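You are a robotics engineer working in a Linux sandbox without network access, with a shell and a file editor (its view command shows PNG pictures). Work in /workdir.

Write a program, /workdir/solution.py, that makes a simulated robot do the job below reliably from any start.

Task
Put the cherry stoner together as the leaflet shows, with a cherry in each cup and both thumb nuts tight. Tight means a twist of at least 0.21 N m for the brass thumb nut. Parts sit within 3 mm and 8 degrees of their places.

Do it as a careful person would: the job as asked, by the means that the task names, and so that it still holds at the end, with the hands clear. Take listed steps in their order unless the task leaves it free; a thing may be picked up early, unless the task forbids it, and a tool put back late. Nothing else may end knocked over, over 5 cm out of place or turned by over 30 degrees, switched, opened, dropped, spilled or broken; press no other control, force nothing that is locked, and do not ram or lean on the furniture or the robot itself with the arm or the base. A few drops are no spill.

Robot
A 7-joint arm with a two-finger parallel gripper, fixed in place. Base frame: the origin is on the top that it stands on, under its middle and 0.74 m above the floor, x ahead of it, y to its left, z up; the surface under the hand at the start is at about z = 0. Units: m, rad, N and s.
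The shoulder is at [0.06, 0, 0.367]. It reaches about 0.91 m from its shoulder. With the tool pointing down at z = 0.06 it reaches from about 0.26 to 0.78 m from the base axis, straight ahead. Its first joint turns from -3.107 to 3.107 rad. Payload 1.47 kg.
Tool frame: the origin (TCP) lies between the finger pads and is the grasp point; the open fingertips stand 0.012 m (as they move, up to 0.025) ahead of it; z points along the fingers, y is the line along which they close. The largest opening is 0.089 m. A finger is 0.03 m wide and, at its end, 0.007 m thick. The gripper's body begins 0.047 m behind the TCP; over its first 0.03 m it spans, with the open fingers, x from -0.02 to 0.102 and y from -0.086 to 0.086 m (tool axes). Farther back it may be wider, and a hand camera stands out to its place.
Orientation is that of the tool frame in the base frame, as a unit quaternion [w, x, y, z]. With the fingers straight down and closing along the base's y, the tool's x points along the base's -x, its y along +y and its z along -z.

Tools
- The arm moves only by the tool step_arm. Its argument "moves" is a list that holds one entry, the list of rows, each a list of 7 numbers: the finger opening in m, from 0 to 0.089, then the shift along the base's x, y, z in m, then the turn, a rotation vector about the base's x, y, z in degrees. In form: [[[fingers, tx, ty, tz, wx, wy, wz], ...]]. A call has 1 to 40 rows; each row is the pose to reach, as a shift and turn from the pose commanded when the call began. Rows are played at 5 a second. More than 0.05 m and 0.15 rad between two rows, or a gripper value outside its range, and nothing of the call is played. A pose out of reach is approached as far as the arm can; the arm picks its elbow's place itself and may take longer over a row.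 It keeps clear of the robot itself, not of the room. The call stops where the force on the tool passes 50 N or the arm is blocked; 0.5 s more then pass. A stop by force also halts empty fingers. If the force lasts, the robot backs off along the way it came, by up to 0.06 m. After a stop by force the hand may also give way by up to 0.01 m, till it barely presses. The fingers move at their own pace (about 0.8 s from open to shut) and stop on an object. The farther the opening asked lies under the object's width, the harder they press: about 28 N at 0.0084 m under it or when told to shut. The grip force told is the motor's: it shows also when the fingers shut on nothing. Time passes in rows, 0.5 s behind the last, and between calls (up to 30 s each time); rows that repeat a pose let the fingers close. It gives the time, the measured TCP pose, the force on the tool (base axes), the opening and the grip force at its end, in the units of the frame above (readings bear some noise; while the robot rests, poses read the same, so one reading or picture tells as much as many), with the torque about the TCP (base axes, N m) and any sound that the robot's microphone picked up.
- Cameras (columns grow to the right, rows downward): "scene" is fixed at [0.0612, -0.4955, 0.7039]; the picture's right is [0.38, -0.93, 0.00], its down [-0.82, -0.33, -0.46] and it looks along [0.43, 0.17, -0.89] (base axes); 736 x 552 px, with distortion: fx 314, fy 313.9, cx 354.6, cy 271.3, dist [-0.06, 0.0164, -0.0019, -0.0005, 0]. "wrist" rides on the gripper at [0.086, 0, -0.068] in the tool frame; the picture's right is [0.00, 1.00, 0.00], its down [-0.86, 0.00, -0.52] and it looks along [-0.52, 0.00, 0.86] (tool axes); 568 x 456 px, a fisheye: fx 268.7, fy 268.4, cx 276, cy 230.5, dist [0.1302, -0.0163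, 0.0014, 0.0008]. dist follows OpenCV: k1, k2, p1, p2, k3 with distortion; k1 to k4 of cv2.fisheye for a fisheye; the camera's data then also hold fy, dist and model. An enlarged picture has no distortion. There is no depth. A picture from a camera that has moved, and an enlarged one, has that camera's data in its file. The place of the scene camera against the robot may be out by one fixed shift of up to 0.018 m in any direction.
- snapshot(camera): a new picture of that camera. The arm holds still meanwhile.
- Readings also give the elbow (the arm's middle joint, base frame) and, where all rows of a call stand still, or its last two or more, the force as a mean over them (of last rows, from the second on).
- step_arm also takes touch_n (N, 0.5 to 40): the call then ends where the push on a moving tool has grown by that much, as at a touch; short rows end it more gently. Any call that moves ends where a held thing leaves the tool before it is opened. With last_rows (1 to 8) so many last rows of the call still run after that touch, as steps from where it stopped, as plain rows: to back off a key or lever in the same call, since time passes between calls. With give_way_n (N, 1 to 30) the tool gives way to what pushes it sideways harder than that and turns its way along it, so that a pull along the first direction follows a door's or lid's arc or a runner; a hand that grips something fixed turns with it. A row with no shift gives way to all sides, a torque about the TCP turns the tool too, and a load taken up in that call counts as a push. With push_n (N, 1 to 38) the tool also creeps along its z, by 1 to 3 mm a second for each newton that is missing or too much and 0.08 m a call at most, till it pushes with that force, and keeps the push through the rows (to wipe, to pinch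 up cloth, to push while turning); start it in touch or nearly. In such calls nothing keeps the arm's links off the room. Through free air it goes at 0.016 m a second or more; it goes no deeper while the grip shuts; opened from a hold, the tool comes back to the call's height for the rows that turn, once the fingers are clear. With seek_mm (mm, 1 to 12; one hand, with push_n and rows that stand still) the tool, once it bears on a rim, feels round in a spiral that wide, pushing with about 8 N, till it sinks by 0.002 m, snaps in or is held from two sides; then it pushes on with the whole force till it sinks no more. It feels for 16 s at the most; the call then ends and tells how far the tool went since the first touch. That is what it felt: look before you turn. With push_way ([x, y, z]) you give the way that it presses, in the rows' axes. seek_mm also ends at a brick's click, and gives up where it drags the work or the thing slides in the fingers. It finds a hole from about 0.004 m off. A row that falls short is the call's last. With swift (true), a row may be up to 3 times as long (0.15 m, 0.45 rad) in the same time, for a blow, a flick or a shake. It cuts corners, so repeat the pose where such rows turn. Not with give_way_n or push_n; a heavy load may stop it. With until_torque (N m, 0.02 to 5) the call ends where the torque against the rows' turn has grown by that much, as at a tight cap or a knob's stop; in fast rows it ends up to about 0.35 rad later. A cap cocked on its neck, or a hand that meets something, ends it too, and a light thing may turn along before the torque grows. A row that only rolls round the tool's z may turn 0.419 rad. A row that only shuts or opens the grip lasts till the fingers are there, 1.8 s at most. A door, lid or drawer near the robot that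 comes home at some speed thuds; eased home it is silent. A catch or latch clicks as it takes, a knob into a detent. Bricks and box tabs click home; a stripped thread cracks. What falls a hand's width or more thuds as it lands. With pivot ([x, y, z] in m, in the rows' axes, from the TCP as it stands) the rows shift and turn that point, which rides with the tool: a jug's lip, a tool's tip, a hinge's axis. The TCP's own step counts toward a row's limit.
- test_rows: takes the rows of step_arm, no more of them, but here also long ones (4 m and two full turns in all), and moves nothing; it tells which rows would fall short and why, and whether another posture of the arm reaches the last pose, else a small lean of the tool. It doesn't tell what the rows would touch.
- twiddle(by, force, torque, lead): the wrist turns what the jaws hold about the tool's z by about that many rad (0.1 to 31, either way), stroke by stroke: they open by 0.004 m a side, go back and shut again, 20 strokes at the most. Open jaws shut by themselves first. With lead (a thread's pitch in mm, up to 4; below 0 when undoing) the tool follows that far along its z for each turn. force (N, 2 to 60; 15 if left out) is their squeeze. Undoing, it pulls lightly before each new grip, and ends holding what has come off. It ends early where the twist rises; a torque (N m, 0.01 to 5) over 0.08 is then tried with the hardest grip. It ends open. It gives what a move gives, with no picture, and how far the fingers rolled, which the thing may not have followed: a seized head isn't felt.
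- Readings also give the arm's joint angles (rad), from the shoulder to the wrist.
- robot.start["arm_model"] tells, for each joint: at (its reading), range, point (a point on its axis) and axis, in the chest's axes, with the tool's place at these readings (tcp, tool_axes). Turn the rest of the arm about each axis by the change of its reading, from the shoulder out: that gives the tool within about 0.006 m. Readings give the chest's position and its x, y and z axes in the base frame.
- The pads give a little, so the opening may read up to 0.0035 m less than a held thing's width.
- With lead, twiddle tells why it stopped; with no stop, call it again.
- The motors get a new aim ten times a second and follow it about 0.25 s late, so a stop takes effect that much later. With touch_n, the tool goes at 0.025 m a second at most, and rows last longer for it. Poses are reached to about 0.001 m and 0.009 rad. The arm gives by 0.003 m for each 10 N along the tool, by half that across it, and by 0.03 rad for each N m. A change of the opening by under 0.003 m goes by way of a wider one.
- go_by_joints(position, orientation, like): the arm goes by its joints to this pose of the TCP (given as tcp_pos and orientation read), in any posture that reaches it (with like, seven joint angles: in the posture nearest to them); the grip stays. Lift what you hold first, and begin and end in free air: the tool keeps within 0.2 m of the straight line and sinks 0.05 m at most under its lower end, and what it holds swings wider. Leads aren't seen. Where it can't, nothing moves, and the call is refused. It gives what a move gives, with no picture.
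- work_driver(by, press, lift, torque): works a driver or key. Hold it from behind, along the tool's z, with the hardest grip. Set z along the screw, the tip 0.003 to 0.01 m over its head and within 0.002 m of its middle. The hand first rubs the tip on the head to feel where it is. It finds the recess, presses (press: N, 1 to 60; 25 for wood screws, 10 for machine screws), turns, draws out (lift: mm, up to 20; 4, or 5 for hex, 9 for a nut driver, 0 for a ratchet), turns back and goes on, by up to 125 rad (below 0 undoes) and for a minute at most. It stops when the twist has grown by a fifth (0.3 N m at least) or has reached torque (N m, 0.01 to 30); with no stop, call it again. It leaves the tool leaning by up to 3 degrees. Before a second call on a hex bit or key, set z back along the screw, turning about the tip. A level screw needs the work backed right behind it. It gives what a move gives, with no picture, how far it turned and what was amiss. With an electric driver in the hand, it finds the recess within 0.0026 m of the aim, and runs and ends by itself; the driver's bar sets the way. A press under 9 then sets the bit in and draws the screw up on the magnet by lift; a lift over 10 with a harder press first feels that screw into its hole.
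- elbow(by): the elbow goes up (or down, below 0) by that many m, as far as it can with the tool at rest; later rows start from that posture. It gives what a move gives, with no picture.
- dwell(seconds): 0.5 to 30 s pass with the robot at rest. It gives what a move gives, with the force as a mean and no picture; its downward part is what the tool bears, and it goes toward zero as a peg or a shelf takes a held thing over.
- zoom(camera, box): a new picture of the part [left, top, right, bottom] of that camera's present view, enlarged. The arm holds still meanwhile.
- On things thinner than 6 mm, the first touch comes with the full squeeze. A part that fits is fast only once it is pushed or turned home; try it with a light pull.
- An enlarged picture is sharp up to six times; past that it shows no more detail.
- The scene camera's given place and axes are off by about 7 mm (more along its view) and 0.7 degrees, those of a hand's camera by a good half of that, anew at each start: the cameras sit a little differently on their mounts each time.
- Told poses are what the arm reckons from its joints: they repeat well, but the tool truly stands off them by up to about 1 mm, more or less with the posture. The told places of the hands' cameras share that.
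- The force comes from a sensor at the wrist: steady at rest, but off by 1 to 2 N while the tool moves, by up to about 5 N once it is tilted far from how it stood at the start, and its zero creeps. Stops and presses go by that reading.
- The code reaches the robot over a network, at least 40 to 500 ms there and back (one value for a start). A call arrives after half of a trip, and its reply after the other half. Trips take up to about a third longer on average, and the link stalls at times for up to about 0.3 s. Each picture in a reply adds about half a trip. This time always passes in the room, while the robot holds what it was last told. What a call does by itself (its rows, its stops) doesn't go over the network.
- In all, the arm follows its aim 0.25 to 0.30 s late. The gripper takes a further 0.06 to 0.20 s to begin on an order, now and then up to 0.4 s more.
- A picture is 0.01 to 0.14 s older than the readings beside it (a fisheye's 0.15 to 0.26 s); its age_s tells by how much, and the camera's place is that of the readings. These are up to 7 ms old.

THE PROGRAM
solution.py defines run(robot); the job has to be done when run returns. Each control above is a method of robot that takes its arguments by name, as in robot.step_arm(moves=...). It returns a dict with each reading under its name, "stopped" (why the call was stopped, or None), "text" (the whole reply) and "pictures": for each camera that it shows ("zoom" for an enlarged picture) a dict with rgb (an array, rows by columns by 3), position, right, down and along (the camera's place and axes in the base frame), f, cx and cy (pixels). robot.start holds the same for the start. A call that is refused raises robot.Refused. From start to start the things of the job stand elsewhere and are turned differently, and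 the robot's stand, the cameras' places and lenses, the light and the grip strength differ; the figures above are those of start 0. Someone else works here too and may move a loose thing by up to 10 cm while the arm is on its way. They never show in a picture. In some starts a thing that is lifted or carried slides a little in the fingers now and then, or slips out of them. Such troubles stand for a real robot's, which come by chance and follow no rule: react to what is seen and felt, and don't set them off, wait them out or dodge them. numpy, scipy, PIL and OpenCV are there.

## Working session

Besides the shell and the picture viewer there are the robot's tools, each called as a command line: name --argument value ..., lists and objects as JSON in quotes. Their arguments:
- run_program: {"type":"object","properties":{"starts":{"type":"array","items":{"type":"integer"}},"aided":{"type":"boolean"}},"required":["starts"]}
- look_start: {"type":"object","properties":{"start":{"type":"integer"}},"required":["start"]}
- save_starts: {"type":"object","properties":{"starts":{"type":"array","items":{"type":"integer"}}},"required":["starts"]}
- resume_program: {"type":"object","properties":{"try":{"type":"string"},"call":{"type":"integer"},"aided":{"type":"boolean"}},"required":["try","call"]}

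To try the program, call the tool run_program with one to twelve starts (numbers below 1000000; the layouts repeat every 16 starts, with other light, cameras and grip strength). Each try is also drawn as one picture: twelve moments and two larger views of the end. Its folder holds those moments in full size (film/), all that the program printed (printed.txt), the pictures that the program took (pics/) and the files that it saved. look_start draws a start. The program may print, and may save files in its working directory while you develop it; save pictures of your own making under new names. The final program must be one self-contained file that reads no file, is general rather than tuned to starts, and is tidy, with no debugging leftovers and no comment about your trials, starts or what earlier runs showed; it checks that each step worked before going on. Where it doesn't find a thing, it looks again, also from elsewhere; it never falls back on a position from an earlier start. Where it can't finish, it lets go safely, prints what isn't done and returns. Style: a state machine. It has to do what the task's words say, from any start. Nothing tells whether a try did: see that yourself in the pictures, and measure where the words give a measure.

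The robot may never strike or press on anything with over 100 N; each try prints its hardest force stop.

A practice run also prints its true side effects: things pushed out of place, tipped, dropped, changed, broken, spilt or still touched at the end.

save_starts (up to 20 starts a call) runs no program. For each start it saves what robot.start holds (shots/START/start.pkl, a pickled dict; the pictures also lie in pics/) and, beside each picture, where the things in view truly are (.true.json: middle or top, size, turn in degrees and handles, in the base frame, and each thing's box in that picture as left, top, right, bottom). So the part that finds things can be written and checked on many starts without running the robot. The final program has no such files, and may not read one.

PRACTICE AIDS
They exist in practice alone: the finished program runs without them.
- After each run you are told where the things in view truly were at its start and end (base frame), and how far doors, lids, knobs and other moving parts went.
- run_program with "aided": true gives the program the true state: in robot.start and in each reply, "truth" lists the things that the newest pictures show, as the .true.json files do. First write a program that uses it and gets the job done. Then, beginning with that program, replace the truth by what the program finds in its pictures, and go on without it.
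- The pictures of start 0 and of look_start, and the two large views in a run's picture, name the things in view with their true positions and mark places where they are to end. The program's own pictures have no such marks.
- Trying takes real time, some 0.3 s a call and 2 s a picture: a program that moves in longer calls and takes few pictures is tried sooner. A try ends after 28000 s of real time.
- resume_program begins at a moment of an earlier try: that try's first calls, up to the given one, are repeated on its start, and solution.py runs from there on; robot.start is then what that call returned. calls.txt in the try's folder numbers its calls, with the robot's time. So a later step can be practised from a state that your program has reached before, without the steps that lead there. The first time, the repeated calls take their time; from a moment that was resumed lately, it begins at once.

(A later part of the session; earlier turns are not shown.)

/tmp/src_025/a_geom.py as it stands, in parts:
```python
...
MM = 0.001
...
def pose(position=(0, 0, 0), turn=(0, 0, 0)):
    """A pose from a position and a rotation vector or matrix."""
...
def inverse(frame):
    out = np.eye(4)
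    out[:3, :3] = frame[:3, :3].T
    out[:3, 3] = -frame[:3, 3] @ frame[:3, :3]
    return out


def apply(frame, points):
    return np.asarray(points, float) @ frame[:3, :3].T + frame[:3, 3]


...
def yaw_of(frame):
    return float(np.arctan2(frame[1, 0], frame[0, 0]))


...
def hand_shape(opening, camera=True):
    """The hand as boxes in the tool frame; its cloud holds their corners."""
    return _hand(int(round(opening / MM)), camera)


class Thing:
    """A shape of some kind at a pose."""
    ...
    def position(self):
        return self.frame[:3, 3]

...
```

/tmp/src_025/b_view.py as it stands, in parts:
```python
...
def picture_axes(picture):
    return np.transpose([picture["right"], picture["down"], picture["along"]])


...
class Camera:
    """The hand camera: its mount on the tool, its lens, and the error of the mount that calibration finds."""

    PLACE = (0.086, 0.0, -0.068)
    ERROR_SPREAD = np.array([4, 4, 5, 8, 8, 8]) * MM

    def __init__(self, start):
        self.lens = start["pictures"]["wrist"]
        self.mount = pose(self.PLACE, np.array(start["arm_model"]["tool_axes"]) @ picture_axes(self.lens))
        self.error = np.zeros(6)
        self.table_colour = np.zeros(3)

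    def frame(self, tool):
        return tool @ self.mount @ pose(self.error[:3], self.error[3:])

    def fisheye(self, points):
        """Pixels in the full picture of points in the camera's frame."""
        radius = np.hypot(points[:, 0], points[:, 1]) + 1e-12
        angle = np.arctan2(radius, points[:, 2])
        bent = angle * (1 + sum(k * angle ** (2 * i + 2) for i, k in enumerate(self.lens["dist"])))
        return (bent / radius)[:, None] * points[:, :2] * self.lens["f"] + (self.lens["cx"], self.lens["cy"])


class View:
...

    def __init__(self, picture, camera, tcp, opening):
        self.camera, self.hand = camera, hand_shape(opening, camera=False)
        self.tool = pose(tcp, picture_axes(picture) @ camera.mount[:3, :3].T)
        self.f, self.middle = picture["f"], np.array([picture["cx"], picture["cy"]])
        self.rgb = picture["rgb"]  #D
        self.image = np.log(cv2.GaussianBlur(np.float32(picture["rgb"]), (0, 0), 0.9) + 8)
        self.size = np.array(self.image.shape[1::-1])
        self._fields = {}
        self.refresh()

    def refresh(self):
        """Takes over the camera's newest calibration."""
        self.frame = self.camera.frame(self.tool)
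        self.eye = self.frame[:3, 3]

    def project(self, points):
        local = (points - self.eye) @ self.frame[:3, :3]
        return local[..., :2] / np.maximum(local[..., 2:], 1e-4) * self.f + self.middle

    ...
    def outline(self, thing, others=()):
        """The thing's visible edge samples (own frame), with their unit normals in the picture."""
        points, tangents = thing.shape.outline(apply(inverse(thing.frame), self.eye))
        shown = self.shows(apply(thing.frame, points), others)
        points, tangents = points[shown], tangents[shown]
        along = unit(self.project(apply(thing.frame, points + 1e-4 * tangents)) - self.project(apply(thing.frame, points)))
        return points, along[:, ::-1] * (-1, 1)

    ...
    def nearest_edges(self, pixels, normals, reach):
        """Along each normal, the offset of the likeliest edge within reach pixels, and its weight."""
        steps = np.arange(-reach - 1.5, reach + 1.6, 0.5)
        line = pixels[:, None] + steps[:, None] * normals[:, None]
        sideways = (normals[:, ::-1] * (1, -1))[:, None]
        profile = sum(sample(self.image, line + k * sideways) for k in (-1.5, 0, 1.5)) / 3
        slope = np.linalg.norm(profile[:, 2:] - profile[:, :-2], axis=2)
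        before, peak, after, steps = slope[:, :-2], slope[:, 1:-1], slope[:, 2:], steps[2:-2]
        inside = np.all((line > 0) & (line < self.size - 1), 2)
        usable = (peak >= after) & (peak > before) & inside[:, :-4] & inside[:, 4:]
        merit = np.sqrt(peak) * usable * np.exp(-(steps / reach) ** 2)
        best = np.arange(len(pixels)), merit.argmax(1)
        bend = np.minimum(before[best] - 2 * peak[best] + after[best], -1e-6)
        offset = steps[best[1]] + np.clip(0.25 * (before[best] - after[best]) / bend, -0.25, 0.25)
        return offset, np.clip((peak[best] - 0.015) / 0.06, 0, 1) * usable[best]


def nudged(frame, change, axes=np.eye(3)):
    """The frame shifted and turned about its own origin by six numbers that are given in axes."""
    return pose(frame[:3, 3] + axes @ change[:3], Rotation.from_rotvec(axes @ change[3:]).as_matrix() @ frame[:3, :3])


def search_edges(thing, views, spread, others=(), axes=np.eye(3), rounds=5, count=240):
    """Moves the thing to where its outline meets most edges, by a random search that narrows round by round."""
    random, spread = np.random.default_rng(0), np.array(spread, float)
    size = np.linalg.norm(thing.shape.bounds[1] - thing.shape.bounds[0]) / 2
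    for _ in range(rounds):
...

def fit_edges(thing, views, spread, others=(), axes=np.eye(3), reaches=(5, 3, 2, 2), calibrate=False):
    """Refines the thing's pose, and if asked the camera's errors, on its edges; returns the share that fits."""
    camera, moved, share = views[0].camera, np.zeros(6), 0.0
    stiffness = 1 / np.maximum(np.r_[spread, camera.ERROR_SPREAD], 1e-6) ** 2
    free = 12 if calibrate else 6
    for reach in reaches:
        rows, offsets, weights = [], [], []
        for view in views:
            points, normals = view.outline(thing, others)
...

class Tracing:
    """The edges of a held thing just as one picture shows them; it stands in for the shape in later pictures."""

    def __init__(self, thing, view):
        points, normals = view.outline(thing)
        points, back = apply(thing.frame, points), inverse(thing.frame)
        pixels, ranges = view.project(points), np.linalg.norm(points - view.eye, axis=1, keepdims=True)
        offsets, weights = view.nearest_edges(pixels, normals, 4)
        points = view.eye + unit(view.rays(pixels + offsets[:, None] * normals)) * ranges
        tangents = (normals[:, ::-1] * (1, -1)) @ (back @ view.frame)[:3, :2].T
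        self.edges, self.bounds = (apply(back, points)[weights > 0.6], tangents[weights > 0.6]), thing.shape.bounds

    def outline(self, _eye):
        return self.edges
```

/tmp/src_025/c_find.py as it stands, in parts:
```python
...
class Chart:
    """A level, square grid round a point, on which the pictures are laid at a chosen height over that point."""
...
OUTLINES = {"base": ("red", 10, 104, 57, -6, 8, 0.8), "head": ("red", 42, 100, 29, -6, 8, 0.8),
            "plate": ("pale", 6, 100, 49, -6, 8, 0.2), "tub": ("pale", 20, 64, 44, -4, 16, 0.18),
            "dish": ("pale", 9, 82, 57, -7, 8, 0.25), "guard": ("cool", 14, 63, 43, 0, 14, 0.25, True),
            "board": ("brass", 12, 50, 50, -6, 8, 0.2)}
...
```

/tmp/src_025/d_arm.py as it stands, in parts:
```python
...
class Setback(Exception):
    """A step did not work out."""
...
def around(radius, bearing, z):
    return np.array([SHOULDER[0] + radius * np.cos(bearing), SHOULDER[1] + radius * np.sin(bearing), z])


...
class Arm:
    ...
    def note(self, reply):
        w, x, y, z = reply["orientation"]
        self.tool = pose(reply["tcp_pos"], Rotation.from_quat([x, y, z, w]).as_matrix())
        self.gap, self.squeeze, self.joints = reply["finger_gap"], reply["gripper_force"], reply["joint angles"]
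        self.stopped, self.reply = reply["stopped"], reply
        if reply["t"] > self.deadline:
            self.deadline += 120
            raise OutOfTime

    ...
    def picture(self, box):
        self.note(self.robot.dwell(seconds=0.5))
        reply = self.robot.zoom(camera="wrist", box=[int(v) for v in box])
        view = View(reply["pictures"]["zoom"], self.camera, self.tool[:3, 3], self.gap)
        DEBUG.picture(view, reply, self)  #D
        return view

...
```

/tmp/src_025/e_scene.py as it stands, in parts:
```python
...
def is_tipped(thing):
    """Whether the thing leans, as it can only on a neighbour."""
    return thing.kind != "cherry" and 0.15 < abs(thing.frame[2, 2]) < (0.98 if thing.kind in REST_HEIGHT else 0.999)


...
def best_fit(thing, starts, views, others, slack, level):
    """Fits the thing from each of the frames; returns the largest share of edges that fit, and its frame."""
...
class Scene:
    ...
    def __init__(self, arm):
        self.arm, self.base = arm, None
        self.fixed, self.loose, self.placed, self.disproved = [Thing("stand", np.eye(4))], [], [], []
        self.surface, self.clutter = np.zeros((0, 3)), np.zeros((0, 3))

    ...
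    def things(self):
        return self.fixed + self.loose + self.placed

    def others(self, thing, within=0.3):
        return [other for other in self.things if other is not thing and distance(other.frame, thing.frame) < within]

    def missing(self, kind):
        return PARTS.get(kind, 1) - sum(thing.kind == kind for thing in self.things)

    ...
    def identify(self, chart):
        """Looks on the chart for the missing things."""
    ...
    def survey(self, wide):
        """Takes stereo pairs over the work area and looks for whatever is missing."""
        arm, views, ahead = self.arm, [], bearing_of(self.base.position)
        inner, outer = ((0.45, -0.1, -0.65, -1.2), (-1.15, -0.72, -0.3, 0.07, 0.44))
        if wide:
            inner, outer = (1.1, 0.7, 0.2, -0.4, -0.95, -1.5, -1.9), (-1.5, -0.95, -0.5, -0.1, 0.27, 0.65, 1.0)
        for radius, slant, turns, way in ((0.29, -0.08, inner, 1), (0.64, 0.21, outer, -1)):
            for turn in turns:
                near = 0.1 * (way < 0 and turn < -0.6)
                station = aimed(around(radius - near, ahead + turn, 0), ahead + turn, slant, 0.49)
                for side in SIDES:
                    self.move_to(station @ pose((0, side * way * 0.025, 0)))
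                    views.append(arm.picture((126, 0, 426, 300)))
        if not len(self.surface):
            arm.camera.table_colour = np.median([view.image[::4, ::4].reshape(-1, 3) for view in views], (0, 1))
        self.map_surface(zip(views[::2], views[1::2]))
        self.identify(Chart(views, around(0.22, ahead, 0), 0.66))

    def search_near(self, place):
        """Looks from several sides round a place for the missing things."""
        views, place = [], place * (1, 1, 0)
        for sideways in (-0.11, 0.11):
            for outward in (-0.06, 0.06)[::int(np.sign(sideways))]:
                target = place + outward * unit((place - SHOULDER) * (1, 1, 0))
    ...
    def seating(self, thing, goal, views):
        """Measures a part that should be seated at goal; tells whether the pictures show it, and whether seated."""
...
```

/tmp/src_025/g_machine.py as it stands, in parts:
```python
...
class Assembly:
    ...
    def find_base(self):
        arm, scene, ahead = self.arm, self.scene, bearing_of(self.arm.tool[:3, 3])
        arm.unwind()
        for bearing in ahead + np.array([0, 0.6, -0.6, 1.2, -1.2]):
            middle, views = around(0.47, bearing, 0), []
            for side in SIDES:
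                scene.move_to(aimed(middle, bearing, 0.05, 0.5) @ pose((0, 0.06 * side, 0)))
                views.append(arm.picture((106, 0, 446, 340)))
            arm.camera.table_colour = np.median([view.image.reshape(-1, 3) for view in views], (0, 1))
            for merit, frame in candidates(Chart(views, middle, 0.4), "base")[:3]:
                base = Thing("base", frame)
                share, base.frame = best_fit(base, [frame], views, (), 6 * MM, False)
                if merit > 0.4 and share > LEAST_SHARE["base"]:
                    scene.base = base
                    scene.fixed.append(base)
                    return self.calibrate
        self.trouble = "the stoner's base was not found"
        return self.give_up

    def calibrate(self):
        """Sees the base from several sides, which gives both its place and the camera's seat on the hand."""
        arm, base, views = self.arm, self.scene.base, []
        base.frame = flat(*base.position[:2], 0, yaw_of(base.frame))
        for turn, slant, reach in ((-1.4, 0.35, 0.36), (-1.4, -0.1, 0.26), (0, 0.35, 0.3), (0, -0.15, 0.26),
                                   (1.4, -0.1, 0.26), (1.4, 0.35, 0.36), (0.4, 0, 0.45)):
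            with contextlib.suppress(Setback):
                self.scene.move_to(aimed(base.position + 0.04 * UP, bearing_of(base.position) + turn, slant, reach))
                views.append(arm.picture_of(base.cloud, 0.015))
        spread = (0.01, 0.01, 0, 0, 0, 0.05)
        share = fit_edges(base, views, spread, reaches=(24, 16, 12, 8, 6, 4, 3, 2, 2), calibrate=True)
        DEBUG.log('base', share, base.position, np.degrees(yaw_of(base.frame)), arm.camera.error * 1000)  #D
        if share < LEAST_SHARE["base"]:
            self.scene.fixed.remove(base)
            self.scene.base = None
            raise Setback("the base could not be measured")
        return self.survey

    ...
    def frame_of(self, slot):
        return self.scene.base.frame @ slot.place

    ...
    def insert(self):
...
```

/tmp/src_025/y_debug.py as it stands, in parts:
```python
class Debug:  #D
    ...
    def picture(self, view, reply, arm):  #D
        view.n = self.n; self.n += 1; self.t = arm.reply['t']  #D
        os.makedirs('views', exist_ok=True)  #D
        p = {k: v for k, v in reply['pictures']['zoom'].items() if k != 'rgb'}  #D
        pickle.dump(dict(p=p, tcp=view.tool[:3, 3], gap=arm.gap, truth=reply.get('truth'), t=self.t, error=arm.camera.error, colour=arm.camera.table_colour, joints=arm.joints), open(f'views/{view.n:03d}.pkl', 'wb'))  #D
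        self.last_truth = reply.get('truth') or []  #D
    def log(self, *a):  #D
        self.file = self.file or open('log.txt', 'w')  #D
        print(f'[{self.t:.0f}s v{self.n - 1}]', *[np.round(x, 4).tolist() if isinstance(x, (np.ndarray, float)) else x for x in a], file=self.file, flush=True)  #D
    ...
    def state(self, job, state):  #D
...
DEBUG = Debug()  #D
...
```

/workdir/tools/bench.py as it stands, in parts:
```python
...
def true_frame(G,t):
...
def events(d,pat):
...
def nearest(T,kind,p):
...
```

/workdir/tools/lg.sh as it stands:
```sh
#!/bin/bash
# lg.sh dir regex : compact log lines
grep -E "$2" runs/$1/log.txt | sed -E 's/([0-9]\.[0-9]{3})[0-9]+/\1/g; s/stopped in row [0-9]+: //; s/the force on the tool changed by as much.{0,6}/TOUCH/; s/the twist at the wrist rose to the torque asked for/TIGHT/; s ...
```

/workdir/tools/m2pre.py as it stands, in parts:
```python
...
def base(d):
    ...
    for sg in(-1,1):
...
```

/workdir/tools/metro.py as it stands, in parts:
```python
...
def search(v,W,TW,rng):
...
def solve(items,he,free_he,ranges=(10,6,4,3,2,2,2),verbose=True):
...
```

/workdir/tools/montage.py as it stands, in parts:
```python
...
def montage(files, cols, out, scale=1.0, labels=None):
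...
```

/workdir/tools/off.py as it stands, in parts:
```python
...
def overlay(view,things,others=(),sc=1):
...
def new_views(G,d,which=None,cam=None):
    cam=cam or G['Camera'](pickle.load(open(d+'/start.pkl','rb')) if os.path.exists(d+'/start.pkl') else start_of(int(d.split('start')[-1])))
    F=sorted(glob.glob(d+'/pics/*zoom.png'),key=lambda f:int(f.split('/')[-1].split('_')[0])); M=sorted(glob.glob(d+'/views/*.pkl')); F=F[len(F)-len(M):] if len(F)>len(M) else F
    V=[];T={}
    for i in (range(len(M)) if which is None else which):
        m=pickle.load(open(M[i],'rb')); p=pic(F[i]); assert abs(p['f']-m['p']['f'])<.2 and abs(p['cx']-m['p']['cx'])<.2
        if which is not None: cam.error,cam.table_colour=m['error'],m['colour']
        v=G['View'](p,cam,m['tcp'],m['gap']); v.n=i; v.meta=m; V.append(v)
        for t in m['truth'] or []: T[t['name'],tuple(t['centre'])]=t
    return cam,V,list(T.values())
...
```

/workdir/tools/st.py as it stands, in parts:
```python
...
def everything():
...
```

```bash
cd /workdir
python - <<'EOF'
import re
p='src/b_view.py'; s=open(p).read()
s=s.replace('''    """The hand camera: its mount on the tool, its lens, and the error of the mount that calibration finds."""

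    PLACE = (0.086, 0.0, -0.068)
    ERROR_SPREAD = np.array([4, 4, 5, 8, 8, 8]) * MM

    def __init__(self, start):
        self.lens = start["pictures"]["wrist"]
        self.mount = pose(self.PLACE, np.array(start["arm_model"]["tool_axes"]) @ picture_axes(self.lens))
        self.error = np.zeros(6)
        self.table_colour = np.zeros(3)

    def frame(self, tool):
        return tool @ self.mount @ pose(self.error[:3], self.error[3:])
''','''    """The hand camera on the arm, with the errors that calibration finds: six of its mount and one of each joint."""

    PLACE = (0.086, 0.0, -0.068)
    ERROR_SPREAD = np.array([4, 4, 5, 8, 8, 8, 0, 2, 2, 2, 2, 2, 0]) * MM

    def __init__(self, start):
        self.lens, self.model, self.chest = start["pictures"]["wrist"], start["arm_model"], pose(start["chest position"])
        self.mount = pose(self.PLACE, np.array(self.model["tool_axes"]) @ picture_axes(self.lens))
        self.error = np.zeros(13)
        self.table_colour = np.zeros(3)

    def joint_axes(self, joints):
        """Each joint's direction and a point on its axis, at these readings."""
        frame, axes, points = self.chest, np.array(self.model["axis"]), np.array(self.model["point"])
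        for k, turn in enumerate(np.subtract(joints, self.model["at"])):
            frame = frame @ pose(points[k], turn * axes[k]) @ pose(-points[k])
            axes[k], points[k] = frame[:3, :3] @ axes[k], apply(frame, points[k])
        return axes, points

    def true_tool(self, told, joints):
        axes, points = self.joint_axes(joints)
        return nudged(told, self.error[6:] @ np.c_[np.cross(axes, told[:3, 3] - points), axes])

    def frame(self, tool):
        return tool @ self.mount @ pose(self.error[:3], self.error[3:6])
''')
s=s.replace('''    def __init__(self, picture, camera, tcp, opening):
        self.camera, self.hand = camera, hand_shape(opening, camera=False)
        self.tool = pose(tcp, picture_axes(picture) @ camera.mount[:3, :3].T)
''','''    def __init__(self, picture, camera, tcp, joints, opening):
        self.camera, self.joints, self.hand = camera, joints, hand_shape(opening, camera=False)
        self.told = pose(tcp, picture_axes(picture) @ camera.mount[:3, :3].T)
''')
s=s.replace('''        self.frame = self.camera.frame(self.tool)
''','''        self.tool = self.camera.true_tool(self.told, self.joints)
        self.frame = self.camera.frame(self.tool)
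''')
a=s.index('def fit_edges'); b=s.index('class Tracing')
s=s[:a]+'''def robust_step(rows, offsets, weights, spread, moved, reach):
    """The change of the unknowns that best explains the edges' offsets, and how well each edge then fits."""
    stiffness, step = 1 / np.maximum(spread, 1e-6) ** 2, np.zeros(len(moved))
    for width in (reach, reach / 2, reach / 3, reach / 3):
        trust = 0.3 * weights / (1 + ((offsets - rows @ step) / width) ** 2) ** 2
        step = np.linalg.solve(rows.T * trust @ rows + np.diag(stiffness), rows.T @ (trust * offsets) - stiffness * moved)
    return step, weights * (np.abs(offsets - rows @ step) < 0.6 * reach)


def fit_edges(thing, views, spread, others=(), axes=np.eye(3), reaches=(5, 3, 2, 2)):
    """Refines the thing's pose on its edges; returns the share of them that fits."""
    moved = np.zeros(6)
    for reach in reaches:
        points, pulls, offsets, weights = map(np.concatenate, zip(*(view.pulls(thing, others, reach) for view in views)))
        if len(points) < 8:
            return 0.0
        rows = np.c_[pulls @ axes, np.cross(points - thing.position, pulls) @ axes]
        step, fits = robust_step(rows, offsets, weights, spread, moved, reach)
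        thing.frame, moved = nudged(thing.frame, step, axes), moved + step
    return float(fits.sum()) / max(len(fits), 14 * len(views))


def fit_camera(things, views, reaches):
    """Refines the camera's errors together with the places of some level things; returns the share of edges that fits."""
    camera, moved = views[0].camera, np.zeros((len(things), 6))
    spread = np.r_[camera.ERROR_SPREAD, np.tile((0.01, 0.01, 0, 0, 0, 0.05), len(things))]
    for reach in reaches:
        parts = []
        for view, (k, thing) in itertools.product(views, enumerate(things)):
            points, pulls, offsets, weights = view.pulls(thing, things[:k] + things[k + 1:], reach)
            turn, (axes, centres) = view.frame[:3, :3], camera.joint_axes(view.joints)
            by_joints = np.sum(pulls[:, None] * np.cross(axes, points[:, None] - centres), 2)
            by_camera = np.c_[pulls @ turn, np.cross(points - view.eye, pulls) @ turn, by_joints]
            by_thing = np.kron(np.eye(len(things))[k], np.c_[pulls, np.cross(points - thing.position, pulls)])
            parts.append((np.c_[-by_camera, by_thing], offsets, weights))
        step, fits = robust_step(*map(np.concatenate, zip(*parts)), spread, np.r_[camera.error, moved.ravel()], reach)
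        camera.error, steps = camera.error + step[:13], step[13:].reshape(-1, 6)
        moved += steps
        for thing, step in zip(things, steps):
            thing.frame = nudged(thing.frame, step)
        for view in views:
            view.refresh()
    return float(fits.sum()) / max(len(fits), 14 * len(views))


'''+s[b:]
s=s.replace('''        return offset, np.clip((peak[best] - 0.015) / 0.06, 0, 1) * usable[best]
''','''        return offset, np.clip((peak[best] - 0.015) / 0.06, 0, 1) * usable[best]

    def pulls(self, thing, others, reach):
        """The thing's visible edge points, how a shift of each changes its offset, and their offsets and weights."""
        points, normals = self.outline(thing, others)
        if not len(points):
            return np.zeros((0, 3)), np.zeros((0, 3)), np.zeros(0), np.zeros(0)
        points = apply(thing.frame, points)
        pixels, depths = self.project(points), (points - self.eye) @ self.frame[:3, 2:3]
        pulls = np.c_[normals * self.f, -np.sum(normals * (pixels - self.middle), 1)] / depths @ self.frame[:3, :3].T
        return points, pulls, *self.nearest_edges(pixels, normals, reach)
''')
open(p,'w').write(s)
p='src/d_arm.py'; s=open(p).read()
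s=s.replace('''        self.tool = pose(reply["tcp_pos"], Rotation.from_quat([x, y, z, w]).as_matrix())
        self.gap, self.squeeze, self.joints = reply["finger_gap"], reply["gripper_force"], reply["joint angles"]
''','''        self.gap, self.squeeze, self.joints = reply["finger_gap"], reply["gripper_force"], reply["joint angles"]
        self.tool = self.camera.true_tool(pose(reply["tcp_pos"], Rotation.from_quat([x, y, z, w]).as_matrix()), self.joints)
''')
s=s.replace('self.camera, self.tool[:3, 3], self.gap)','self.camera, self.reply["tcp_pos"], self.joints, self.gap)')
open(p,'w').write(s)
p='src/y_debug.py'; s=open(p).read()
s=s.replace("tcp=view.tool[:3, 3]","tcp=view.told[:3, 3]")
open(p,'w').write(s)
p='tools/off.py'; s=open(p).read()
s=s.replace("cam.error,cam.table_colour=m['error'],m['colour']","cam.error,cam.table_colour=np.r_[m['error'],np.zeros(13-len(m['error']))],m['colour']")
s=s.replace("v=G['View'](p,cam,m['tcp'],m['gap'])","v=G['View'](p,cam,m['tcp'],m['joints'],m['gap'])")
open(p,'w').write(s)
EOF
cat > /tmp/t20.py <<'EOF'
import sys,time; sys.path.insert(0,'/workdir/tools')
from st import *
G=everything(); globals().update({k:v for k,v in G.items() if not k.startswith('__')})
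def calibrations(d,spreads=(2,)):
    L=open(f'runs/{d}/log.txt').read().splitlines()
    call=int([l for l in L if '> choose' in l][0].split()[-1]); nv=int(re.search(r'v(\d+)',[l for l in L if '> choose' in l][0]).group(1)); nb=int(re.search(r'v(\d+)',[l for l in L if '] base' in l][0]).group(1))
    job=state(G,d,call); S=job.scene
    cam,V,T=new_views(G,'runs/'+d,list(range(0,nv+1))); out={'old':np.r_[job.arm.camera.error,np.zeros(7)]}
    for sp in spreads:
        Camera.ERROR_SPREAD[7:12]=sp*MM
        cam.error=np.zeros(13); [v.refresh() for v in V]; b=Thing('base',S.base.frame); t=time.time()
        s1=fit_camera([b],V[:nb+1],(24,16,12,8,6,4,3,2,2)); out[f'one{sp}']=cam.error.copy(); [v.refresh() for v in V]; p1=b.position*1e3
        big=[b]+[Thing(x.kind,x.frame) for x in S.loose if x.kind in ('plate','head','tub','guard') and not is_tipped(x)]
        s2=fit_camera(big,V,(6,4,3,2,2)); out[f'two{sp}']=cam.error.copy()
        print(d,round(s1,2),round(s2,2),p1[:2],b.position[:2]*1e3,out[f'one{sp}'][7:12]*1e3,cam.error[7:12]*1e3,len(big),f'{time.time()-t:.1f}s')
    return out,cam
if __name__=='__main__':
  for s in sys.argv[1:]:
    d='025_start'+s; out,cam=calibrations(d)
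    R={k:[] for k in out}
    for n,text in list(events('runs/'+d,r'^(fit (cherry|nut|spring|guard|tub|head|plate)|sits (cherry|nut|head|plate))'))[:26]:
        kind=text.split()[1]; _,V,T=new_views(G,'runs/'+d,[n-1,n],cam)
        if text.startswith('fit'): p=np.array(eval(re.findall(r'\[[-\d., e]+\]',text)[1]))
        else: continue
        t=nearest(T,kind,p)
        if t is None or np.hypot(*(t['centre']-p)[:2])>0.008 or 12<t['tilt']<170 or (kind in OUTLINES and t['tilt']>1): continue
        for k,e in out.items():
            cam.error=e; [v.refresh() for v in V]
            th=Thing(kind,true_frame(G,t)); th.frame[2,3]=p[2]
            sh,fr=best_fit(th,[th.frame],V,(),2*MM,True); R[k].append([sh,*((fr[:2,3]-t['centre'][:2])*1e3)])
    for k,r in R.items(): r=np.array(r); print('   ',k,len(r),'share',r[:,0].mean().round(2),r[:,0].min().round(2),'bias',r[:,1:].mean(0),'sd',r[:,1:].std(0))
EOF
(python /tmp/t20.py 84 80 90 81 > /tmp/o1.txt 2>&1 &); python /tmp/t20.py 83 87 92 94 | grep -v pkl; sleep 5; grep -v pkl /tmp/o1.txt
```

```text
025_start83 0.92 0.92 [ 439.38 -225.18] [ 439.88 -225.6 ] [ 0.87  0.14  0.04 -0.02  1.27] [ 0.39 -0.03 -0.27 -0.33  0.27] 5 3.0s
    old 15 share 0.67 0.47 bias [-0.26 -0.41] sd [0.42 0.6 ]
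    one2 15 share 0.73 0.5 bias [-0.78  0.12] sd [0.55 0.7 ]
    two2 15 share 0.8 0.62 bias [-0.33 -0.42] sd [0.44 0.52]
025_start87 0.81 0.84 [ 439.54 -174.75] [ 439.91 -174.79] [ 1.04  0.5  -0.37  0.08  0.93] [ 0.37  0.49 -0.57 -0.05  0.26] 5 2.2s
    old 17 share 0.64 0.48 bias [-0.58  0.32] sd [0.43 0.31]
    one2 17 share 0.7 0.43 bias [-0.54  0.63] sd [0.33 0.31]
    two2 17 share 0.76 0.6 bias [-0.23  0.31] sd [0.3  0.34]
025_start92 0.8 0.8 [ 439.07 -174.79] [ 439.48 -174.85] [-0.15 -0.95  1.58 -1.47  1.16] [ 0.06 -0.8   1.2  -1.51  0.58] 5 2.0s
    old 17 share 0.65 0.42 bias [0.08 0.33] sd [0.42 0.52]
    one2 17 share 0.6 0.4 bias [-1.14  0.4 ] sd [0.33 1.2 ]
    two2 17 share 0.64 0.42 bias [-0.64  0.25] sd [0.25 0.51]
025_start94 0.88 0.87 [ 439.76 -225.14] [ 440.01 -225.23] [ 0.23  0.42 -0.79 -0.1   0.98] [-0.87  0.28 -0.61  0.07  0.26] 5 2.0s
    old 18 share 0.62 0.47 bias [-0.46  0.27] sd [0.48 0.43]
    one2 18 share 0.66 0.46 bias [-0.39  0.39] sd [0.42 0.46]
    two2 18 share 0.71 0.57 bias [-0.11 -0.15] sd [0.4  0.42]
025_start84 0.85 0.87 [ 440.05 -224.93] [ 440.43 -224.84] [ 2.06 -0.04 -1.8   4.17  4.26] [ 1.3   0.46 -1.59  4.1   3.68] 5 2.8s
    old 12 share 0.57 0.45 bias [ 0.15 -2.4 ] sd [0.9  0.95]
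    one2 12 share 0.71 0.59 bias [-0.29  0.06] sd [0.36 0.36]
    two2 12 share 0.74 0.58 bias [ 0.02 -0.03] sd [0.45 0.33]
025_start80 0.88 0.89 [ 439.63 -225.6 ] [ 439.81 -225.62] [-2.12 -2.55 -1.77  0.79 -0.55] [-2.57 -2.48 -1.57  0.84 -0.93] 4 1.9s
    old 7 share 0.62 0.52 bias [-2.11  0.64] sd [0.68 0.66]
    one2 7 share 0.7 0.61 bias [-0.75 -1.23] sd [0.21 0.8 ]
    two2 7 share 0.71 0.59 bias [-0.49 -1.26] sd [0.2  0.78]
025_start90 0.86 0.88 [ 489.06 -175.8 ] [ 489.22 -176.2 ] [ 1.62  0.35 -0.82  0.33  2.04] [ 1.84 -0.21 -2.32  0.48  2.96] 5 2.1s
    old 12 share 0.61 0.51 bias [ 0.25 -1.64] sd [0.38 0.53]
    one2 12 share 0.66 0.53 bias [-1.13 -0.7 ] sd [0.38 0.44]
    two2 12 share 0.69 0.5 bias [-1.14 -1.08] sd [0.33 0.78]
025_start81 0.84 0.87 [434.2  116.33] [434.99 116.94] [ 2.23  1.77  0.27 -2.97 -1.14] [-0.2   4.06  0.03 -3.62 -0.97] 5 2.1s
    old 15 share 0.57 0.44 bias [-0.53 -0.21] sd [0.71 1.32]
    one2 15 share 0.7 0.56 bias [-0.53  0.13] sd [0.41 0.55]
    two2 15 share 0.77 0.65 bias [-0.25  0.79] sd [0.6  0.68]
```

```bash
cd /workdir && python - <<'EOF'
p='src/g_machine.py'; s=open(p).read()
s=s.replace('''                    scene.base = base
                    scene.fixed.append(base)
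''','''                    scene.base, scene.base_views = base, views
                    scene.fixed.append(base)
''')
s=s.replace('''        """Sees the base from several sides, which gives both its place and the camera's seat on the hand."""
        arm, base, views = self.arm, self.scene.base, []
''','''        """Sees the base from several sides, which gives both its place and the errors of the camera and the joints."""
        arm, base, views = self.arm, self.scene.base, self.scene.base_views
''')
s=s.replace('''        spread = (0.01, 0.01, 0, 0, 0, 0.05)
        share = fit_edges(base, views, spread, reaches=(24, 16, 12, 8, 6, 4, 3, 2, 2), calibrate=True)
''','''        share = fit_camera([base], views, (24, 16, 12, 8, 6, 4, 3, 2, 2))
''')
s=s.replace('''            self.scene.base = None
            raise Setback("the base could not be measured")''','''            self.scene.base, arm.camera.error = None, np.zeros_like(arm.camera.error)
            raise Setback("the base could not be measured")''')
open(p,'w').write(s)
p='src/e_scene.py'; s=open(p).read()
s=s.replace('''        self.arm, self.base = arm, None
''','''        self.arm, self.base, self.base_views = arm, None, []
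''')
s=s.replace('''        """Takes stereo pairs over the work area and looks for whatever is missing."""''','''        """Takes stereo pairs over the work area and looks for whatever is missing; the first also helps to calibrate."""''')
s=s.replace('''        self.identify(Chart(views, around(0.22, ahead, 0), 0.66))
''','''        self.identify(Chart(views, around(0.22, ahead, 0), 0.66))
        if self.base_views:
            large = [thing for thing in self.loose if thing.kind in OUTLINES and not is_tipped(thing)]
            share = fit_camera([self.base] + large, self.base_views + views, (6, 4, 3, 2, 2))
            DEBUG.log('camera', share, self.base.position, np.degrees(yaw_of(self.base.frame)), arm.camera.error * 1000)  #D
            self.base_views = []
''')
s=s.replace("            share = fit_camera([self.base]","            fit_camera([self.base]").replace("DEBUG.log('camera', share, ","DEBUG.log('camera', ")
open(p,'w').write(s)
EOF
tools/lg.sh 025_start81 'SETBACK|sits|  fit|found (tub|guard|nut)|confirm|hold|twiddle|lowered|tipped|seek| seat' 175 | grep -v cherry | head -75
```

```text
[98s v25] found guard [0.781,0.198,-0.0] ERR[-4.4,-1.3,-0.0] lean 0.0/0 yaw 0.7
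[98s v25] found tub [0.549,0.299,0.0] ERR[-2.7,-2.7,0.0] lean 0.0/0 yaw -0.1
[98s v25] found nut [0.409,-0.273,0.007] ERR[-2.7,3.1,-0.5] lean 0.0/0
[98s v25] found nut [0.252,0.016,0.007] ERR[-2.9,-0.6,-0.5] lean 0.0/0
[134s v27] fit spring [0.69] [0.468,0.011,0.007] ERR[-0.6,-0.2,0.5] lean 90.0/90
[138s v28] confirm 0.899 [-0.381,-0.352,-0.0] ERR[-1.0,-0.5,0.5] lean 90.0/90
[148s v29] confirm 1.0 [-0.312,-0.284,0.0] ERR[-1.3,-0.8,0.5] lean 90.0/90
[159s v30] seat [0.407,0.761,0.027,0.032,-0.000,0.004] slot False top 0.113
[169s v31] hold 17 0.764 0.602 [-0.003,0.538,-0.683] [0.0,1.6,-0.3] ERR[-0.5,-2.7,-0.9] lean 90.0/92 14.9 16.6
[176s v31] lowered [-0.471,-0.129,0.200] [0.3,-0.7,0.0] [0.08,0.02,0.0] TOUCH4
[188s v33] fit tub [0.44,0.4,0.11,0.4,0.39,0.39,0.39] [0.549,0.299,0.0] ERR[-2.7,-2.7,0.0] lean 0.0/0 yaw -0.1
[188s v33] SETBACK locate tub the tub is not where it was seen [0.560,0.188,0.262] 
[204s v37] found tub [0.551,0.301,0.0] ERR[-0.6,-0.8,0.0] lean 0.0/0 yaw 0.8
[211s v39] fit tub [0.44,0.39,0.14,0.39,0.39,0.39,0.4] [0.551,0.301,0.0] ERR[-0.6,-0.8,0.0] lean 0.0/0 yaw 0.8
[211s v39] SETBACK locate tub the tub is not where it was seen [0.458,0.361,0.262] 
[226s v43] found tub [0.551,0.300,0.0] ERR[-0.4,-1.2,0.0] lean 0.0/0 yaw 0.7
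[234s v45] fit tub [0.6,0.54,0.33,0.54,0.52,0.55,0.55] [0.551,0.301,0.0] ERR[-1.0,-0.1,0.0] lean 0.0/0 yaw 0.4
[241s v46] confirm 0.796 [2.309,-1.105,0.0] ERR[1.3,-1.2,0.0] lean 0.0/0 yaw 0.4
[251s v47] confirm 0.632 [-0.268,-0.199,-0.0] ERR[1.1,-1.4,0.0] lean 0.0/0 yaw 0.5
[258s v48] confirm 0.605 [0.425,0.497,-0.0] ERR[1.5,-1.9,0.0] lean 0.0/0 yaw -0.2
[261s v48] seat [0.371,0.403,0.048,0.390,0.001,-0.002] slot True top 0.196
[270s v49] hold 52 0.899 0.898 [0.049,-0.010,0.000] [0.0,0.0,-0.0] ERR[-0.4,-2.1,0.5] lean 0.4/0 yaw -0.6 2.7 25.6
[284s v49] tipped [0.459,-1.099,7.499] [0.4,-0.9,0.6] [0.05,-0.04,0.04] TOUCH
[287s v50] hold 52 0.939 0.938 [0.015,-0.010,-0.088] [0.0,0.0,-0.0] ERR[-0.7,-1.7,-0.5] lean 0.4/0 yaw -0.6 2.7 25.4
[302s v50] tipped [0.559,-0.599,7.599] [0.7,-0.9,0.8] [0.05,-0.04,0.05] TOUCH
[305s v51] hold 52 0.949 0.949 [0.041,-0.030,-0.133] [0.1,0.0,-0.0] ERR[-0.3,-2.3,0.5] lean 0.4/0 yaw -0.5 2.7 25.0
[320s v51] tipped [0.559,-1.099,7.699] [0.5,-1.1,1.0] [0.07,-0.06,0.05] TOUCH
[323s v52] hold 52 0.961 0.928 [0.034,-0.014,-0.073] [0.0,0.1,0.0] ERR[-0.2,-2.0,0.4] lean 0.3/1 yaw -0.4 2.7 25.5
[323s v52] SETBACK insert tub the tub does not go in [0.402,0.144,0.070] 
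[323s v52] seat [0.671,0.595,0.038,-1.372,-0.002,-0.000] slot False top 0.202
[335s v53] hold 52 0.859 0.8 [-0.278,-0.003,-1.459] [0.1,-2.4,0.1] ERR[-0.6,1.0,0.3] lean 0.3/0 yaw -0.5 2.7 25.2
[339s v53] lowered [0.339,0.124,0.199] [0.4,-0.1,2.6] [0.14,0.09,0.0] 2.7
[352s v55] fit tub [0.57,0.52,0.27,0.53,0.39,0.52,0.51] [0.587,0.344,0.0] ERR[-0.3,-1.7,0.0] lean 0.0/0 yaw -0.0
[358s v56] confirm 0.455 [0.802,0.105,0.0] ERR[0.5,-1.6,0.0] lean 0.0/0 yaw -0.1
[368s v57] confirm 0.636 [0.005,0.265,-0.0] ERR[0.5,-1.3,0.0] lean 0.0/0 yaw -0.1
[375s v58] confirm 0.648 [-0.032,0.370,-0.0] ERR[2.4,0.0,-0.0] lean 0.0/0 yaw 0.3
[378s v58] seat [0.412,0.210,0.049,0.583,0.002,-0.003] slot True top 0.197
[388s v59] hold 34 0.551 0.934 [-2.639,0.323,3.685] [-0.8,-0.0,0.2] ERR[0.6,0.3,3.6] lean 0.3/0 yaw -0.3 2.7 24.9
[388s v59] seat [0.414,0.214,0.052,0.584,0.013,0.004] slot True top 0.086
[393s v60] hold 34 0.977 0.939 [-0.079,0.256,-0.21] [-0.3,-0.2,-0.2] ERR[-0.5,-1.5,-0.6] lean 0.2/1 yaw -0.5 2.7 25.0
[405s v60] tipped [0.746,-0.708,5.099] [-0.7,-3.1,3.0] [0.17,0.04,-0.01] 
[406s v60] lowered [1.046,-1.208,3.199] [0.3,-2.5,2.1] [0.12,0.09,0.02] TOUCH
[417s v62] sits tub False seated 0.429 free 0.775 [0.634,0.665,3.839] 5.863 ERR[-0.5,-1.4,-0.3] lean 5.9/5 yaw 0.5
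[417s v62] SETBACK check tub the tub does not sit right [0.356,0.197,0.268] 
[425s v64] fit tub [0.77] [0.433,0.116,0.013] ERR[-0.7,-1.4,-0.4] lean 5.5/5 yaw 0.4
[430s v65] confirm 0.777 [0.313,-0.632,0.0] ERR[-0.4,-2.1,-0.4] lean 5.5/5 yaw 0.3
[436s v66] confirm 0.803 [-0.515,-0.090,0.0] ERR[-0.9,-2.2,-0.4] lean 5.5/5 yaw 0.4
[441s v67] confirm 0.784 [-0.230,0.476,-0.0] ERR[-1.2,-0.7,-0.4] lean 5.5/5 yaw 0.1
[444s v67] seat [0.671,0.595,0.038,-1.372,-0.000,-0.000] slot False top 0.202
[456s v68] hold 58 0.883 0.841 [0.152,-0.107,-1.167] [-0.0,-0.4,0.0] ERR[-0.8,0.4,0.4] lean 0.3/0 yaw -0.6 2.7 24.9
[463s v68] lowered [0.306,0.958,0.496] [-0.3,-1.2,2.4] [0.15,0.14,0.04] 2.7
[476s v70] fit tub [0.61,0.56,0.28,0.55,0.57,0.56,0.57] [0.587,0.344,0.0] ERR[0.4,-1.5,0.0] lean 0.0/0 yaw 0.0
[482s v71] confirm 0.437 [0.324,0.184,0.0] ERR[0.7,-1.3,0.0] lean 0.0/0 yaw -0.0
[492s v72] confirm 0.623 [0.260,0.272,0.0] ERR[0.9,-1.0,0.0] lean 0.0/0 yaw -0.0
[499s v73] confirm 0.584 [0.563,1.293,0.0] ERR[1.5,0.3,0.0] lean 0.0/0 yaw 0.1
[502s v73] seat [0.412,0.212,0.048,0.582,0.000,-0.000] slot True top 0.196
[512s v74] hold 36 0.711 0.916 [-3.057,0.014,0.379] [0.1,-0.4,-0.0] ERR[0.3,-0.5,-1.0] lean 0.1/0 yaw -0.4 2.7 24.8
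[523s v74] tipped [1.724,0.124,5.702] [1.7,-1.0,3.0] [0.23,0.1,0.01] 
[524s v74] lowered [1.724,-0.075,5.302] [1.0,-1.5,2.6] [0.18,0.1,0.0] TOUCH
[528s v75] hold 36 0.408 0.932 [-2.032,0.111,2.140] [-0.3,1.8,0.1] ERR[1.0,-0.7,1.2] lean 0.1/2 yaw -0.3 2.7 25.3
[528s v75] seat [0.415,0.216,0.05,0.579,-0.012,0.028] slot True top 0.084
[532s v76] hold 36 0.944 0.944 [-0.023,-0.069,0.010] [0.1,0.0,0.0] ERR[-1.4,-2.8,-0.4] lean 0.1/1 yaw -0.4 2.7 24.7
[543s v76] tipped [0.836,-0.902,5.171] [-2.0,-3.8,2.7] [0.08,0.21,-0.07] 
[545s v76] lowered [0.736,-1.102,4.871] [-1.5,-3.5,1.7] [0.05,0.22,-0.01] TOUCH
[548s v77] hold 36 0.944 0.944 [-0.092,-0.011,-0.092] [0.0,-0.1,0.0] ERR[-1.2,-2.4,-0.4] lean 0.4/0 yaw -0.4 2.7 25.2
[563s v78] hold 36 0.287 0.944 [1.876,0.008,11.598] [0.3,2.4,-0.1] ERR[-0.5,-3.0,10.6] lean 5.2/5 yaw -0.4 2.7 25.4
[563s v78] seat [0.416,0.217,0.061,0.577,-0.039,0.059] slot True top 0.087
[568s v79] hold 36 0.944 0.972 [0.005,-0.323,0.714] [0.1,0.1,0.1] ERR[-1.8,-1.9,-0.2] lean 0.5/1 yaw -0.2 2.7 25.1
[578s v79] tipped [0.792,-1.572,4.345] [-1.2,-2.8,1.6] [-0.07,0.18,-0.09] 
[580s v79] lowered [1.392,-2.272,0.745] [0.9,-2.1,1.5] [-0.01,0.14,0.02] TOUCH
[590s v81] sits tub False seated 0.529 free 0.796 [1.077,1.158,5.301] 3.568 ERR[-0.7,-0.5,1.3] lean 3.6/5 yaw 0.2
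[590s v81] SETBACK check tub the tub does not sit right [0.356,0.197,0.269] 
[599s v83] fit tub [0.81] [0.433,0.117,0.015] ERR[-1.0,-0.3,1.7] lean 4.2/5 yaw 0.2
[604s v84] confirm 0.686 [0.806,-0.837,-0.0] ERR[-0.2,-1.1,1.7] lean 4.2/5 yaw 0.4
[614s v85] confirm 0.563 [0.303,-0.414,-0.0] ERR[0.1,-1.5,1.7] lean 4.2/5 yaw 0.4
```

```bash
cd /workdir && tools/lg.sh 025_start81 'SETBACK|sits|  fit|found (tub|guard|nut)|confirm|hold|twiddle|lowered|tipped|seek| seat' 175 | awk '/fit guard/{p=1} p' | head -34; cat > /tmp/t21.py <<'EOF'
import sys; sys.path.insert(0,'/tmp'); sys.path.insert(0,'/workdir/tools')
from t20 import *
I=[]
for s in sys.argv[1:]:
    d='025_start'+s; out,cam=calibrations(d); e=out['two2']
    L=open(f'runs/{d}/log.txt').read().splitlines()
    for i,l in enumerate(L):
        if 'sits guard' in l or 'sits tub' in l:
            n=int(re.search(r'v(\d+)',l).group(1)); call=int([x for x in L[:i] if '> check' in x][-1].split()[-1]); job=state(G,d,call); S=job.scene
            _,V,T=new_views(G,'runs/'+d,[n-1,n],cam); cam.error=e; [v.refresh() for v in V]; DEBUG.last_truth=T
            print('OLD',l[:200])
            shift=BASE[d]@inverse(S.base.frame)
            for t in S.placed+[S.base]: t.frame=shift@t.frame
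            S.seating(job.thing,job.frame_of(job.slot),V)
            if 'guard' in l:
              for v in V: im=overlay(v,[job.thing],S.others(job.thing)); I.append(np.uint8(np.clip(im*(115/np.mean(im)),0,255)))
montage(I[:6],3,'viz/a.png',1.0,list(range(6)))
EOF
sed -i "s/    return out,cam/    BASE[d]=b.frame; return out,cam/; s/^def calibrations/BASE={}\ndef calibrations/" /tmp/t20.py; python /tmp/t21.py 84 81 92 | grep -v pkl | cut -c1-210
```

```text
[1396s v176] fit guard [0.69,0.64,0.2,0.64,0.64,0.64,0.64] [0.786,0.197,0.0] ERR[0.4,-2.5,0.0] lean 0.0/0 yaw 0.5
[1402s v177] confirm 0.954 [-0.149,0.547,0.0] ERR[0.2,-1.9,0.0] lean 0.0/0 yaw 0.6
[1411s v178] confirm 0.708 [-0.571,0.020,0.0] ERR[-0.3,-1.9,0.0] lean 0.0/0 yaw 0.5
[1417s v179] confirm 0.904 [1.076,-0.385,0.0] ERR[0.7,-2.3,0.0] lean 0.0/0 yaw 0.2
[1420s v179] seat [0.670,0.602,0.042,-1.378,-0.407,-0.079] slot False top 0.092
[1427s v179] SETBACK carry guard a move was stopped: the held thing left the tool
[1447s v183] found guard [0.652,0.279,0.0] ERR[1.3,0.6,0.0] lean 0.0/0 yaw 0.5
[1456s v185] fit guard [0.57,0.51,0.24,0.51,0.56,0.52,0.51] [0.652,0.279,0.0] ERR[1.3,0.6,0.0] lean 0.0/0 yaw 0.5
[1456s v185] SETBACK locate guard the guard is not where it was seen [0.556,0.345,0.257] 
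[1472s v189] found guard [0.652,0.279,0.0] ERR[1.2,0.0,0.0] lean 0.0/0 yaw 0.6
[1480s v191] fit guard [0.52,0.47,0.25,0.47,0.47,0.47,0.47] [0.652,0.279,0.0] ERR[1.2,0.0,0.0] lean 0.0/0 yaw 0.6
[1480s v191] SETBACK locate guard the guard is not where it was seen [0.556,0.344,0.257] 
[1587s v223] found guard [0.651,0.278,0.0] ERR[0.4,-0.6,0.0] lean 0.0/0 yaw 0.6
[1600s v225] fit guard [0.55,0.5,0.21,0.51,0.5,0.5,0.51] [0.651,0.278,0.0] ERR[0.4,-0.6,0.0] lean 0.0/0 yaw 0.6
[1600s v225] SETBACK locate guard the guard is not where it was seen [0.640,0.162,0.258] 
[1678s v247] found guard [0.651,0.278,0.0] ERR[0.4,-0.2,0.0] lean 0.0/0 yaw 0.6
[1689s v249] fit guard [0.67,0.62,0.32,0.63,0.62,0.62,0.62] [0.651,0.278,0.0] ERR[0.6,-0.9,0.0] lean 0.0/0 yaw 0.6
[1695s v250] confirm 0.773 [-1.542,0.535,0.0] ERR[-0.9,-0.3,0.0] lean 0.0/0 yaw 0.5
[1704s v251] confirm 0.761 [-0.186,0.245,-0.0] ERR[-1.1,-0.1,0.0] lean 0.0/0 yaw 0.3
[1710s v252] confirm 0.691 [0.267,1.223,0.0] ERR[-0.8,0.1,0.0] lean 0.0/0 yaw 0.3
[1713s v252] seat [0.412,0.211,0.089,0.582,0.000,-0.001] slot True top 0.195
[1724s v253] hold 86 0.776 0.828 [0.012,-0.325,-1.753] [0.4,-0.6,0.0] ERR[-0.7,-1.3,-0.6] lean 0.1/0 yaw -0.4 2.7 24.9
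[1738s v253] tipped [1.187,0.193,3.500] [0.7,0.8,3.7] [-0.12,-0.07,-0.06] 
[1740s v253] lowered [1.387,-0.406,1.300] [0.3,0.0,3.4] [-0.15,-0.01,-0.04] TOUCH
[1750s v255] sits guard True seated 0.701 free 0.750 [1.074,2.340,-1.124] 0.773 ERR[-1.0,0.1,-3.0] lean 0.0/4 yaw 0.2
[1760s v257] fit spring [0.54] [0.362,0.291,0.007] ERR[-0.9,-0.2,0.5] lean 90.0/90
[1766s v258] confirm 0.369 [0.299,-0.280,-0.0] ERR[-0.6,-0.5,0.5] lean 90.0/90
[1774s v259] confirm 0.553 [-0.381,0.361,-0.0] ERR[-1.0,-0.1,0.5] lean 90.0/90
[1782s v260] confirm 0.707 [0.087,-0.081,-0.0] ERR[1.1,-3.2,0.5] lean 90.0/90
[1785s v260] seat [0.338,0.177,0.115,0.093,-0.073,0.788] slot True top 0.212
[1797s v261] hold 16 0.682 0.628 [4.751,0.726,-4.810] [0.3,6.1,-0.3] ERR[-1.0,0.1,3.6] lean 0.2/180 14.4 17.3
[1800s v261] lowered [0.117,-0.237,61.517] [-0.3,2.2,1.9] [-0.24,-0.23,0.23] TOUCH4
[1808s v261] seek [0.917,-0.137,2.817] it sank and bears again,or is held from two sides
[1809s v261] lowered [1.017,-0.137,2.817] [-0.2,2.7,2.7] [-0.26,-0.19,0.24] TOUCH4
025_start84 0.85 0.87 [ 440.05 -224.93] [ 440.43 -224.84] [ 2.06 -0.04 -1.8   4.17  4.26] [ 1.3   0.46 -1.59  4.1   3.68] 5 1.7s
OLD [457s v94]   sits tub True seated 0.4923 free 0.8351 [0.103, -2.1577, -2.6239] 0.2897 ERR[0.7, -3.4, -2.6] lean 0.3/0 yaw 1.1
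  sits tub True seated 0.848 free 0.865 [-0.043, -0.712, 0.176] 0.526 ERR[-0.5, -0.4, -0.0] lean 0.0/0 yaw 0.6
OLD [995s v169]   sits guard True seated 0.4739 free 0.7281 [-0.7159, -0.8263, -1.2875] 1.9826 ERR[0.8, -1.4, -4.3] lean 2.0/4 yaw 0.6
  sits guard False seated 0.645 free 0.824 [-1.352, -1.447, -4.499] 1.005 ERR[-0.9, -0.0, -7.5] lean 1.0/4 yaw 0.1
025_start81 0.84 0.87 [434.2  116.33] [434.99 116.94] [ 2.23  1.77  0.27 -2.97 -1.14] [-0.2   4.06  0.03 -3.62 -0.97] 5 1.7s
OLD [417s v62]   sits tub False seated 0.4297 free 0.7752 [0.634, 0.6655, 3.8393] 5.8631 ERR[-0.5, -1.4, -0.3] lean 5.9/5 yaw 0.5
  sits tub False seated 0.568 free 0.806 [-1.127, 0.941, 3.802] 4.112 ERR[-0.3, -0.1, -0.2] lean 4.1/5 yaw 0.3
OLD [590s v81]   sits tub False seated 0.5295 free 0.7968 [1.0776, 1.1584, 5.3011] 3.5689 ERR[-0.7, -0.5, 1.3] lean 3.6/5 yaw 0.2
  sits tub False seated 0.668 free 0.866 [-1.204, 1.159, 3.581] 5.605 ERR[0.1, -0.1, -0.5] lean 5.6/5 yaw 0.0
OLD [718s v96]   sits tub False seated 0.4854 free 0.821 [-1.1516, 3.5522, 5.9342] 5.9013 ERR[-1.4, -0.6, 1.8] lean 5.9/5 yaw -0.2
  sits tub False seated 0.598 free 0.819 [-2.773, 3.234, 3.967] 5.768 ERR[-0.6, -0.2, -0.1] lean 5.8/5 yaw -0.5
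OLD [894s v117]   sits tub True seated 0.6596 free 0.7647 [1.7058, 0.2653, -0.6789] 0.3033 ERR[0.1, -1.5, -0.7] lean 0.3/0 yaw 0.4
  sits tub True seated 0.887 free 0.89 [-0.751, 0.79, -0.286] 0.221 ERR[0.2, -0.3, -0.0] lean 0.0/0 yaw 0.2
OLD [1750s v255]   sits guard True seated 0.701 free 0.7509 [1.0743, 2.3407, -1.124] 0.7733 ERR[-1.0, 0.1, -3.0] lean 0.0/4 yaw 0.2
  sits guard False seated 0.602 free 0.818 [-1.25, 2.267, -3.194] 6.383 ERR[-0.2, 0.1, -6.3] lean 6.4/4 yaw -0.0
025_start92 0.8 0.8 [ 439.07 -174.79] [ 439.48 -174.85] [-0.15 -0.95  1.58 -1.47  1.16] [ 0.06 -0.8   1.2  -1.51  0.58] 5 1.7s
OLD [195s v34]   sits tub True seated 0.8591 free 0.8188 [-0.2205, 0.5325, -0.1182] 0.2078 ERR[-0.0, 0.8, -0.0] lean 0.0/0 yaw 0.2
  sits tub True seated 0.647 free 0.802 [-0.087, 0.375, 0.884] 0.745 ERR[-0.8, 0.6, 0.9] lean 0.7/0 yaw 0.1
OLD [771s v106]   sits guard False seated 0.6578 free 0.8282 [0.4701, 1.3961, -7.0873] 2.2108 ERR[-0.2, 0.0, -7.1] lean 2.2/0 yaw -0.0
  sits guard True seated 0.694 free 0.669 [0.62, 0.488, -0.18] 0.047 ERR[-0.9, -0.3, -0.0] lean 0.0/0 yaw -0.2
OLD [905s v123]   sits guard True seated 0.7111 free 0.8278 [-0.2959, -0.679, -0.7272] 0.3063 ERR[-0.1, 0.5, -0.7] lean 0.3/0 yaw 0.3
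  sits guard True seated 0.738 free 0.748 [-0.578, -0.855, -0.148] 0.445 ERR[-1.1, 0.3, -0.0] lean 0.0/0 yaw -0.0
```

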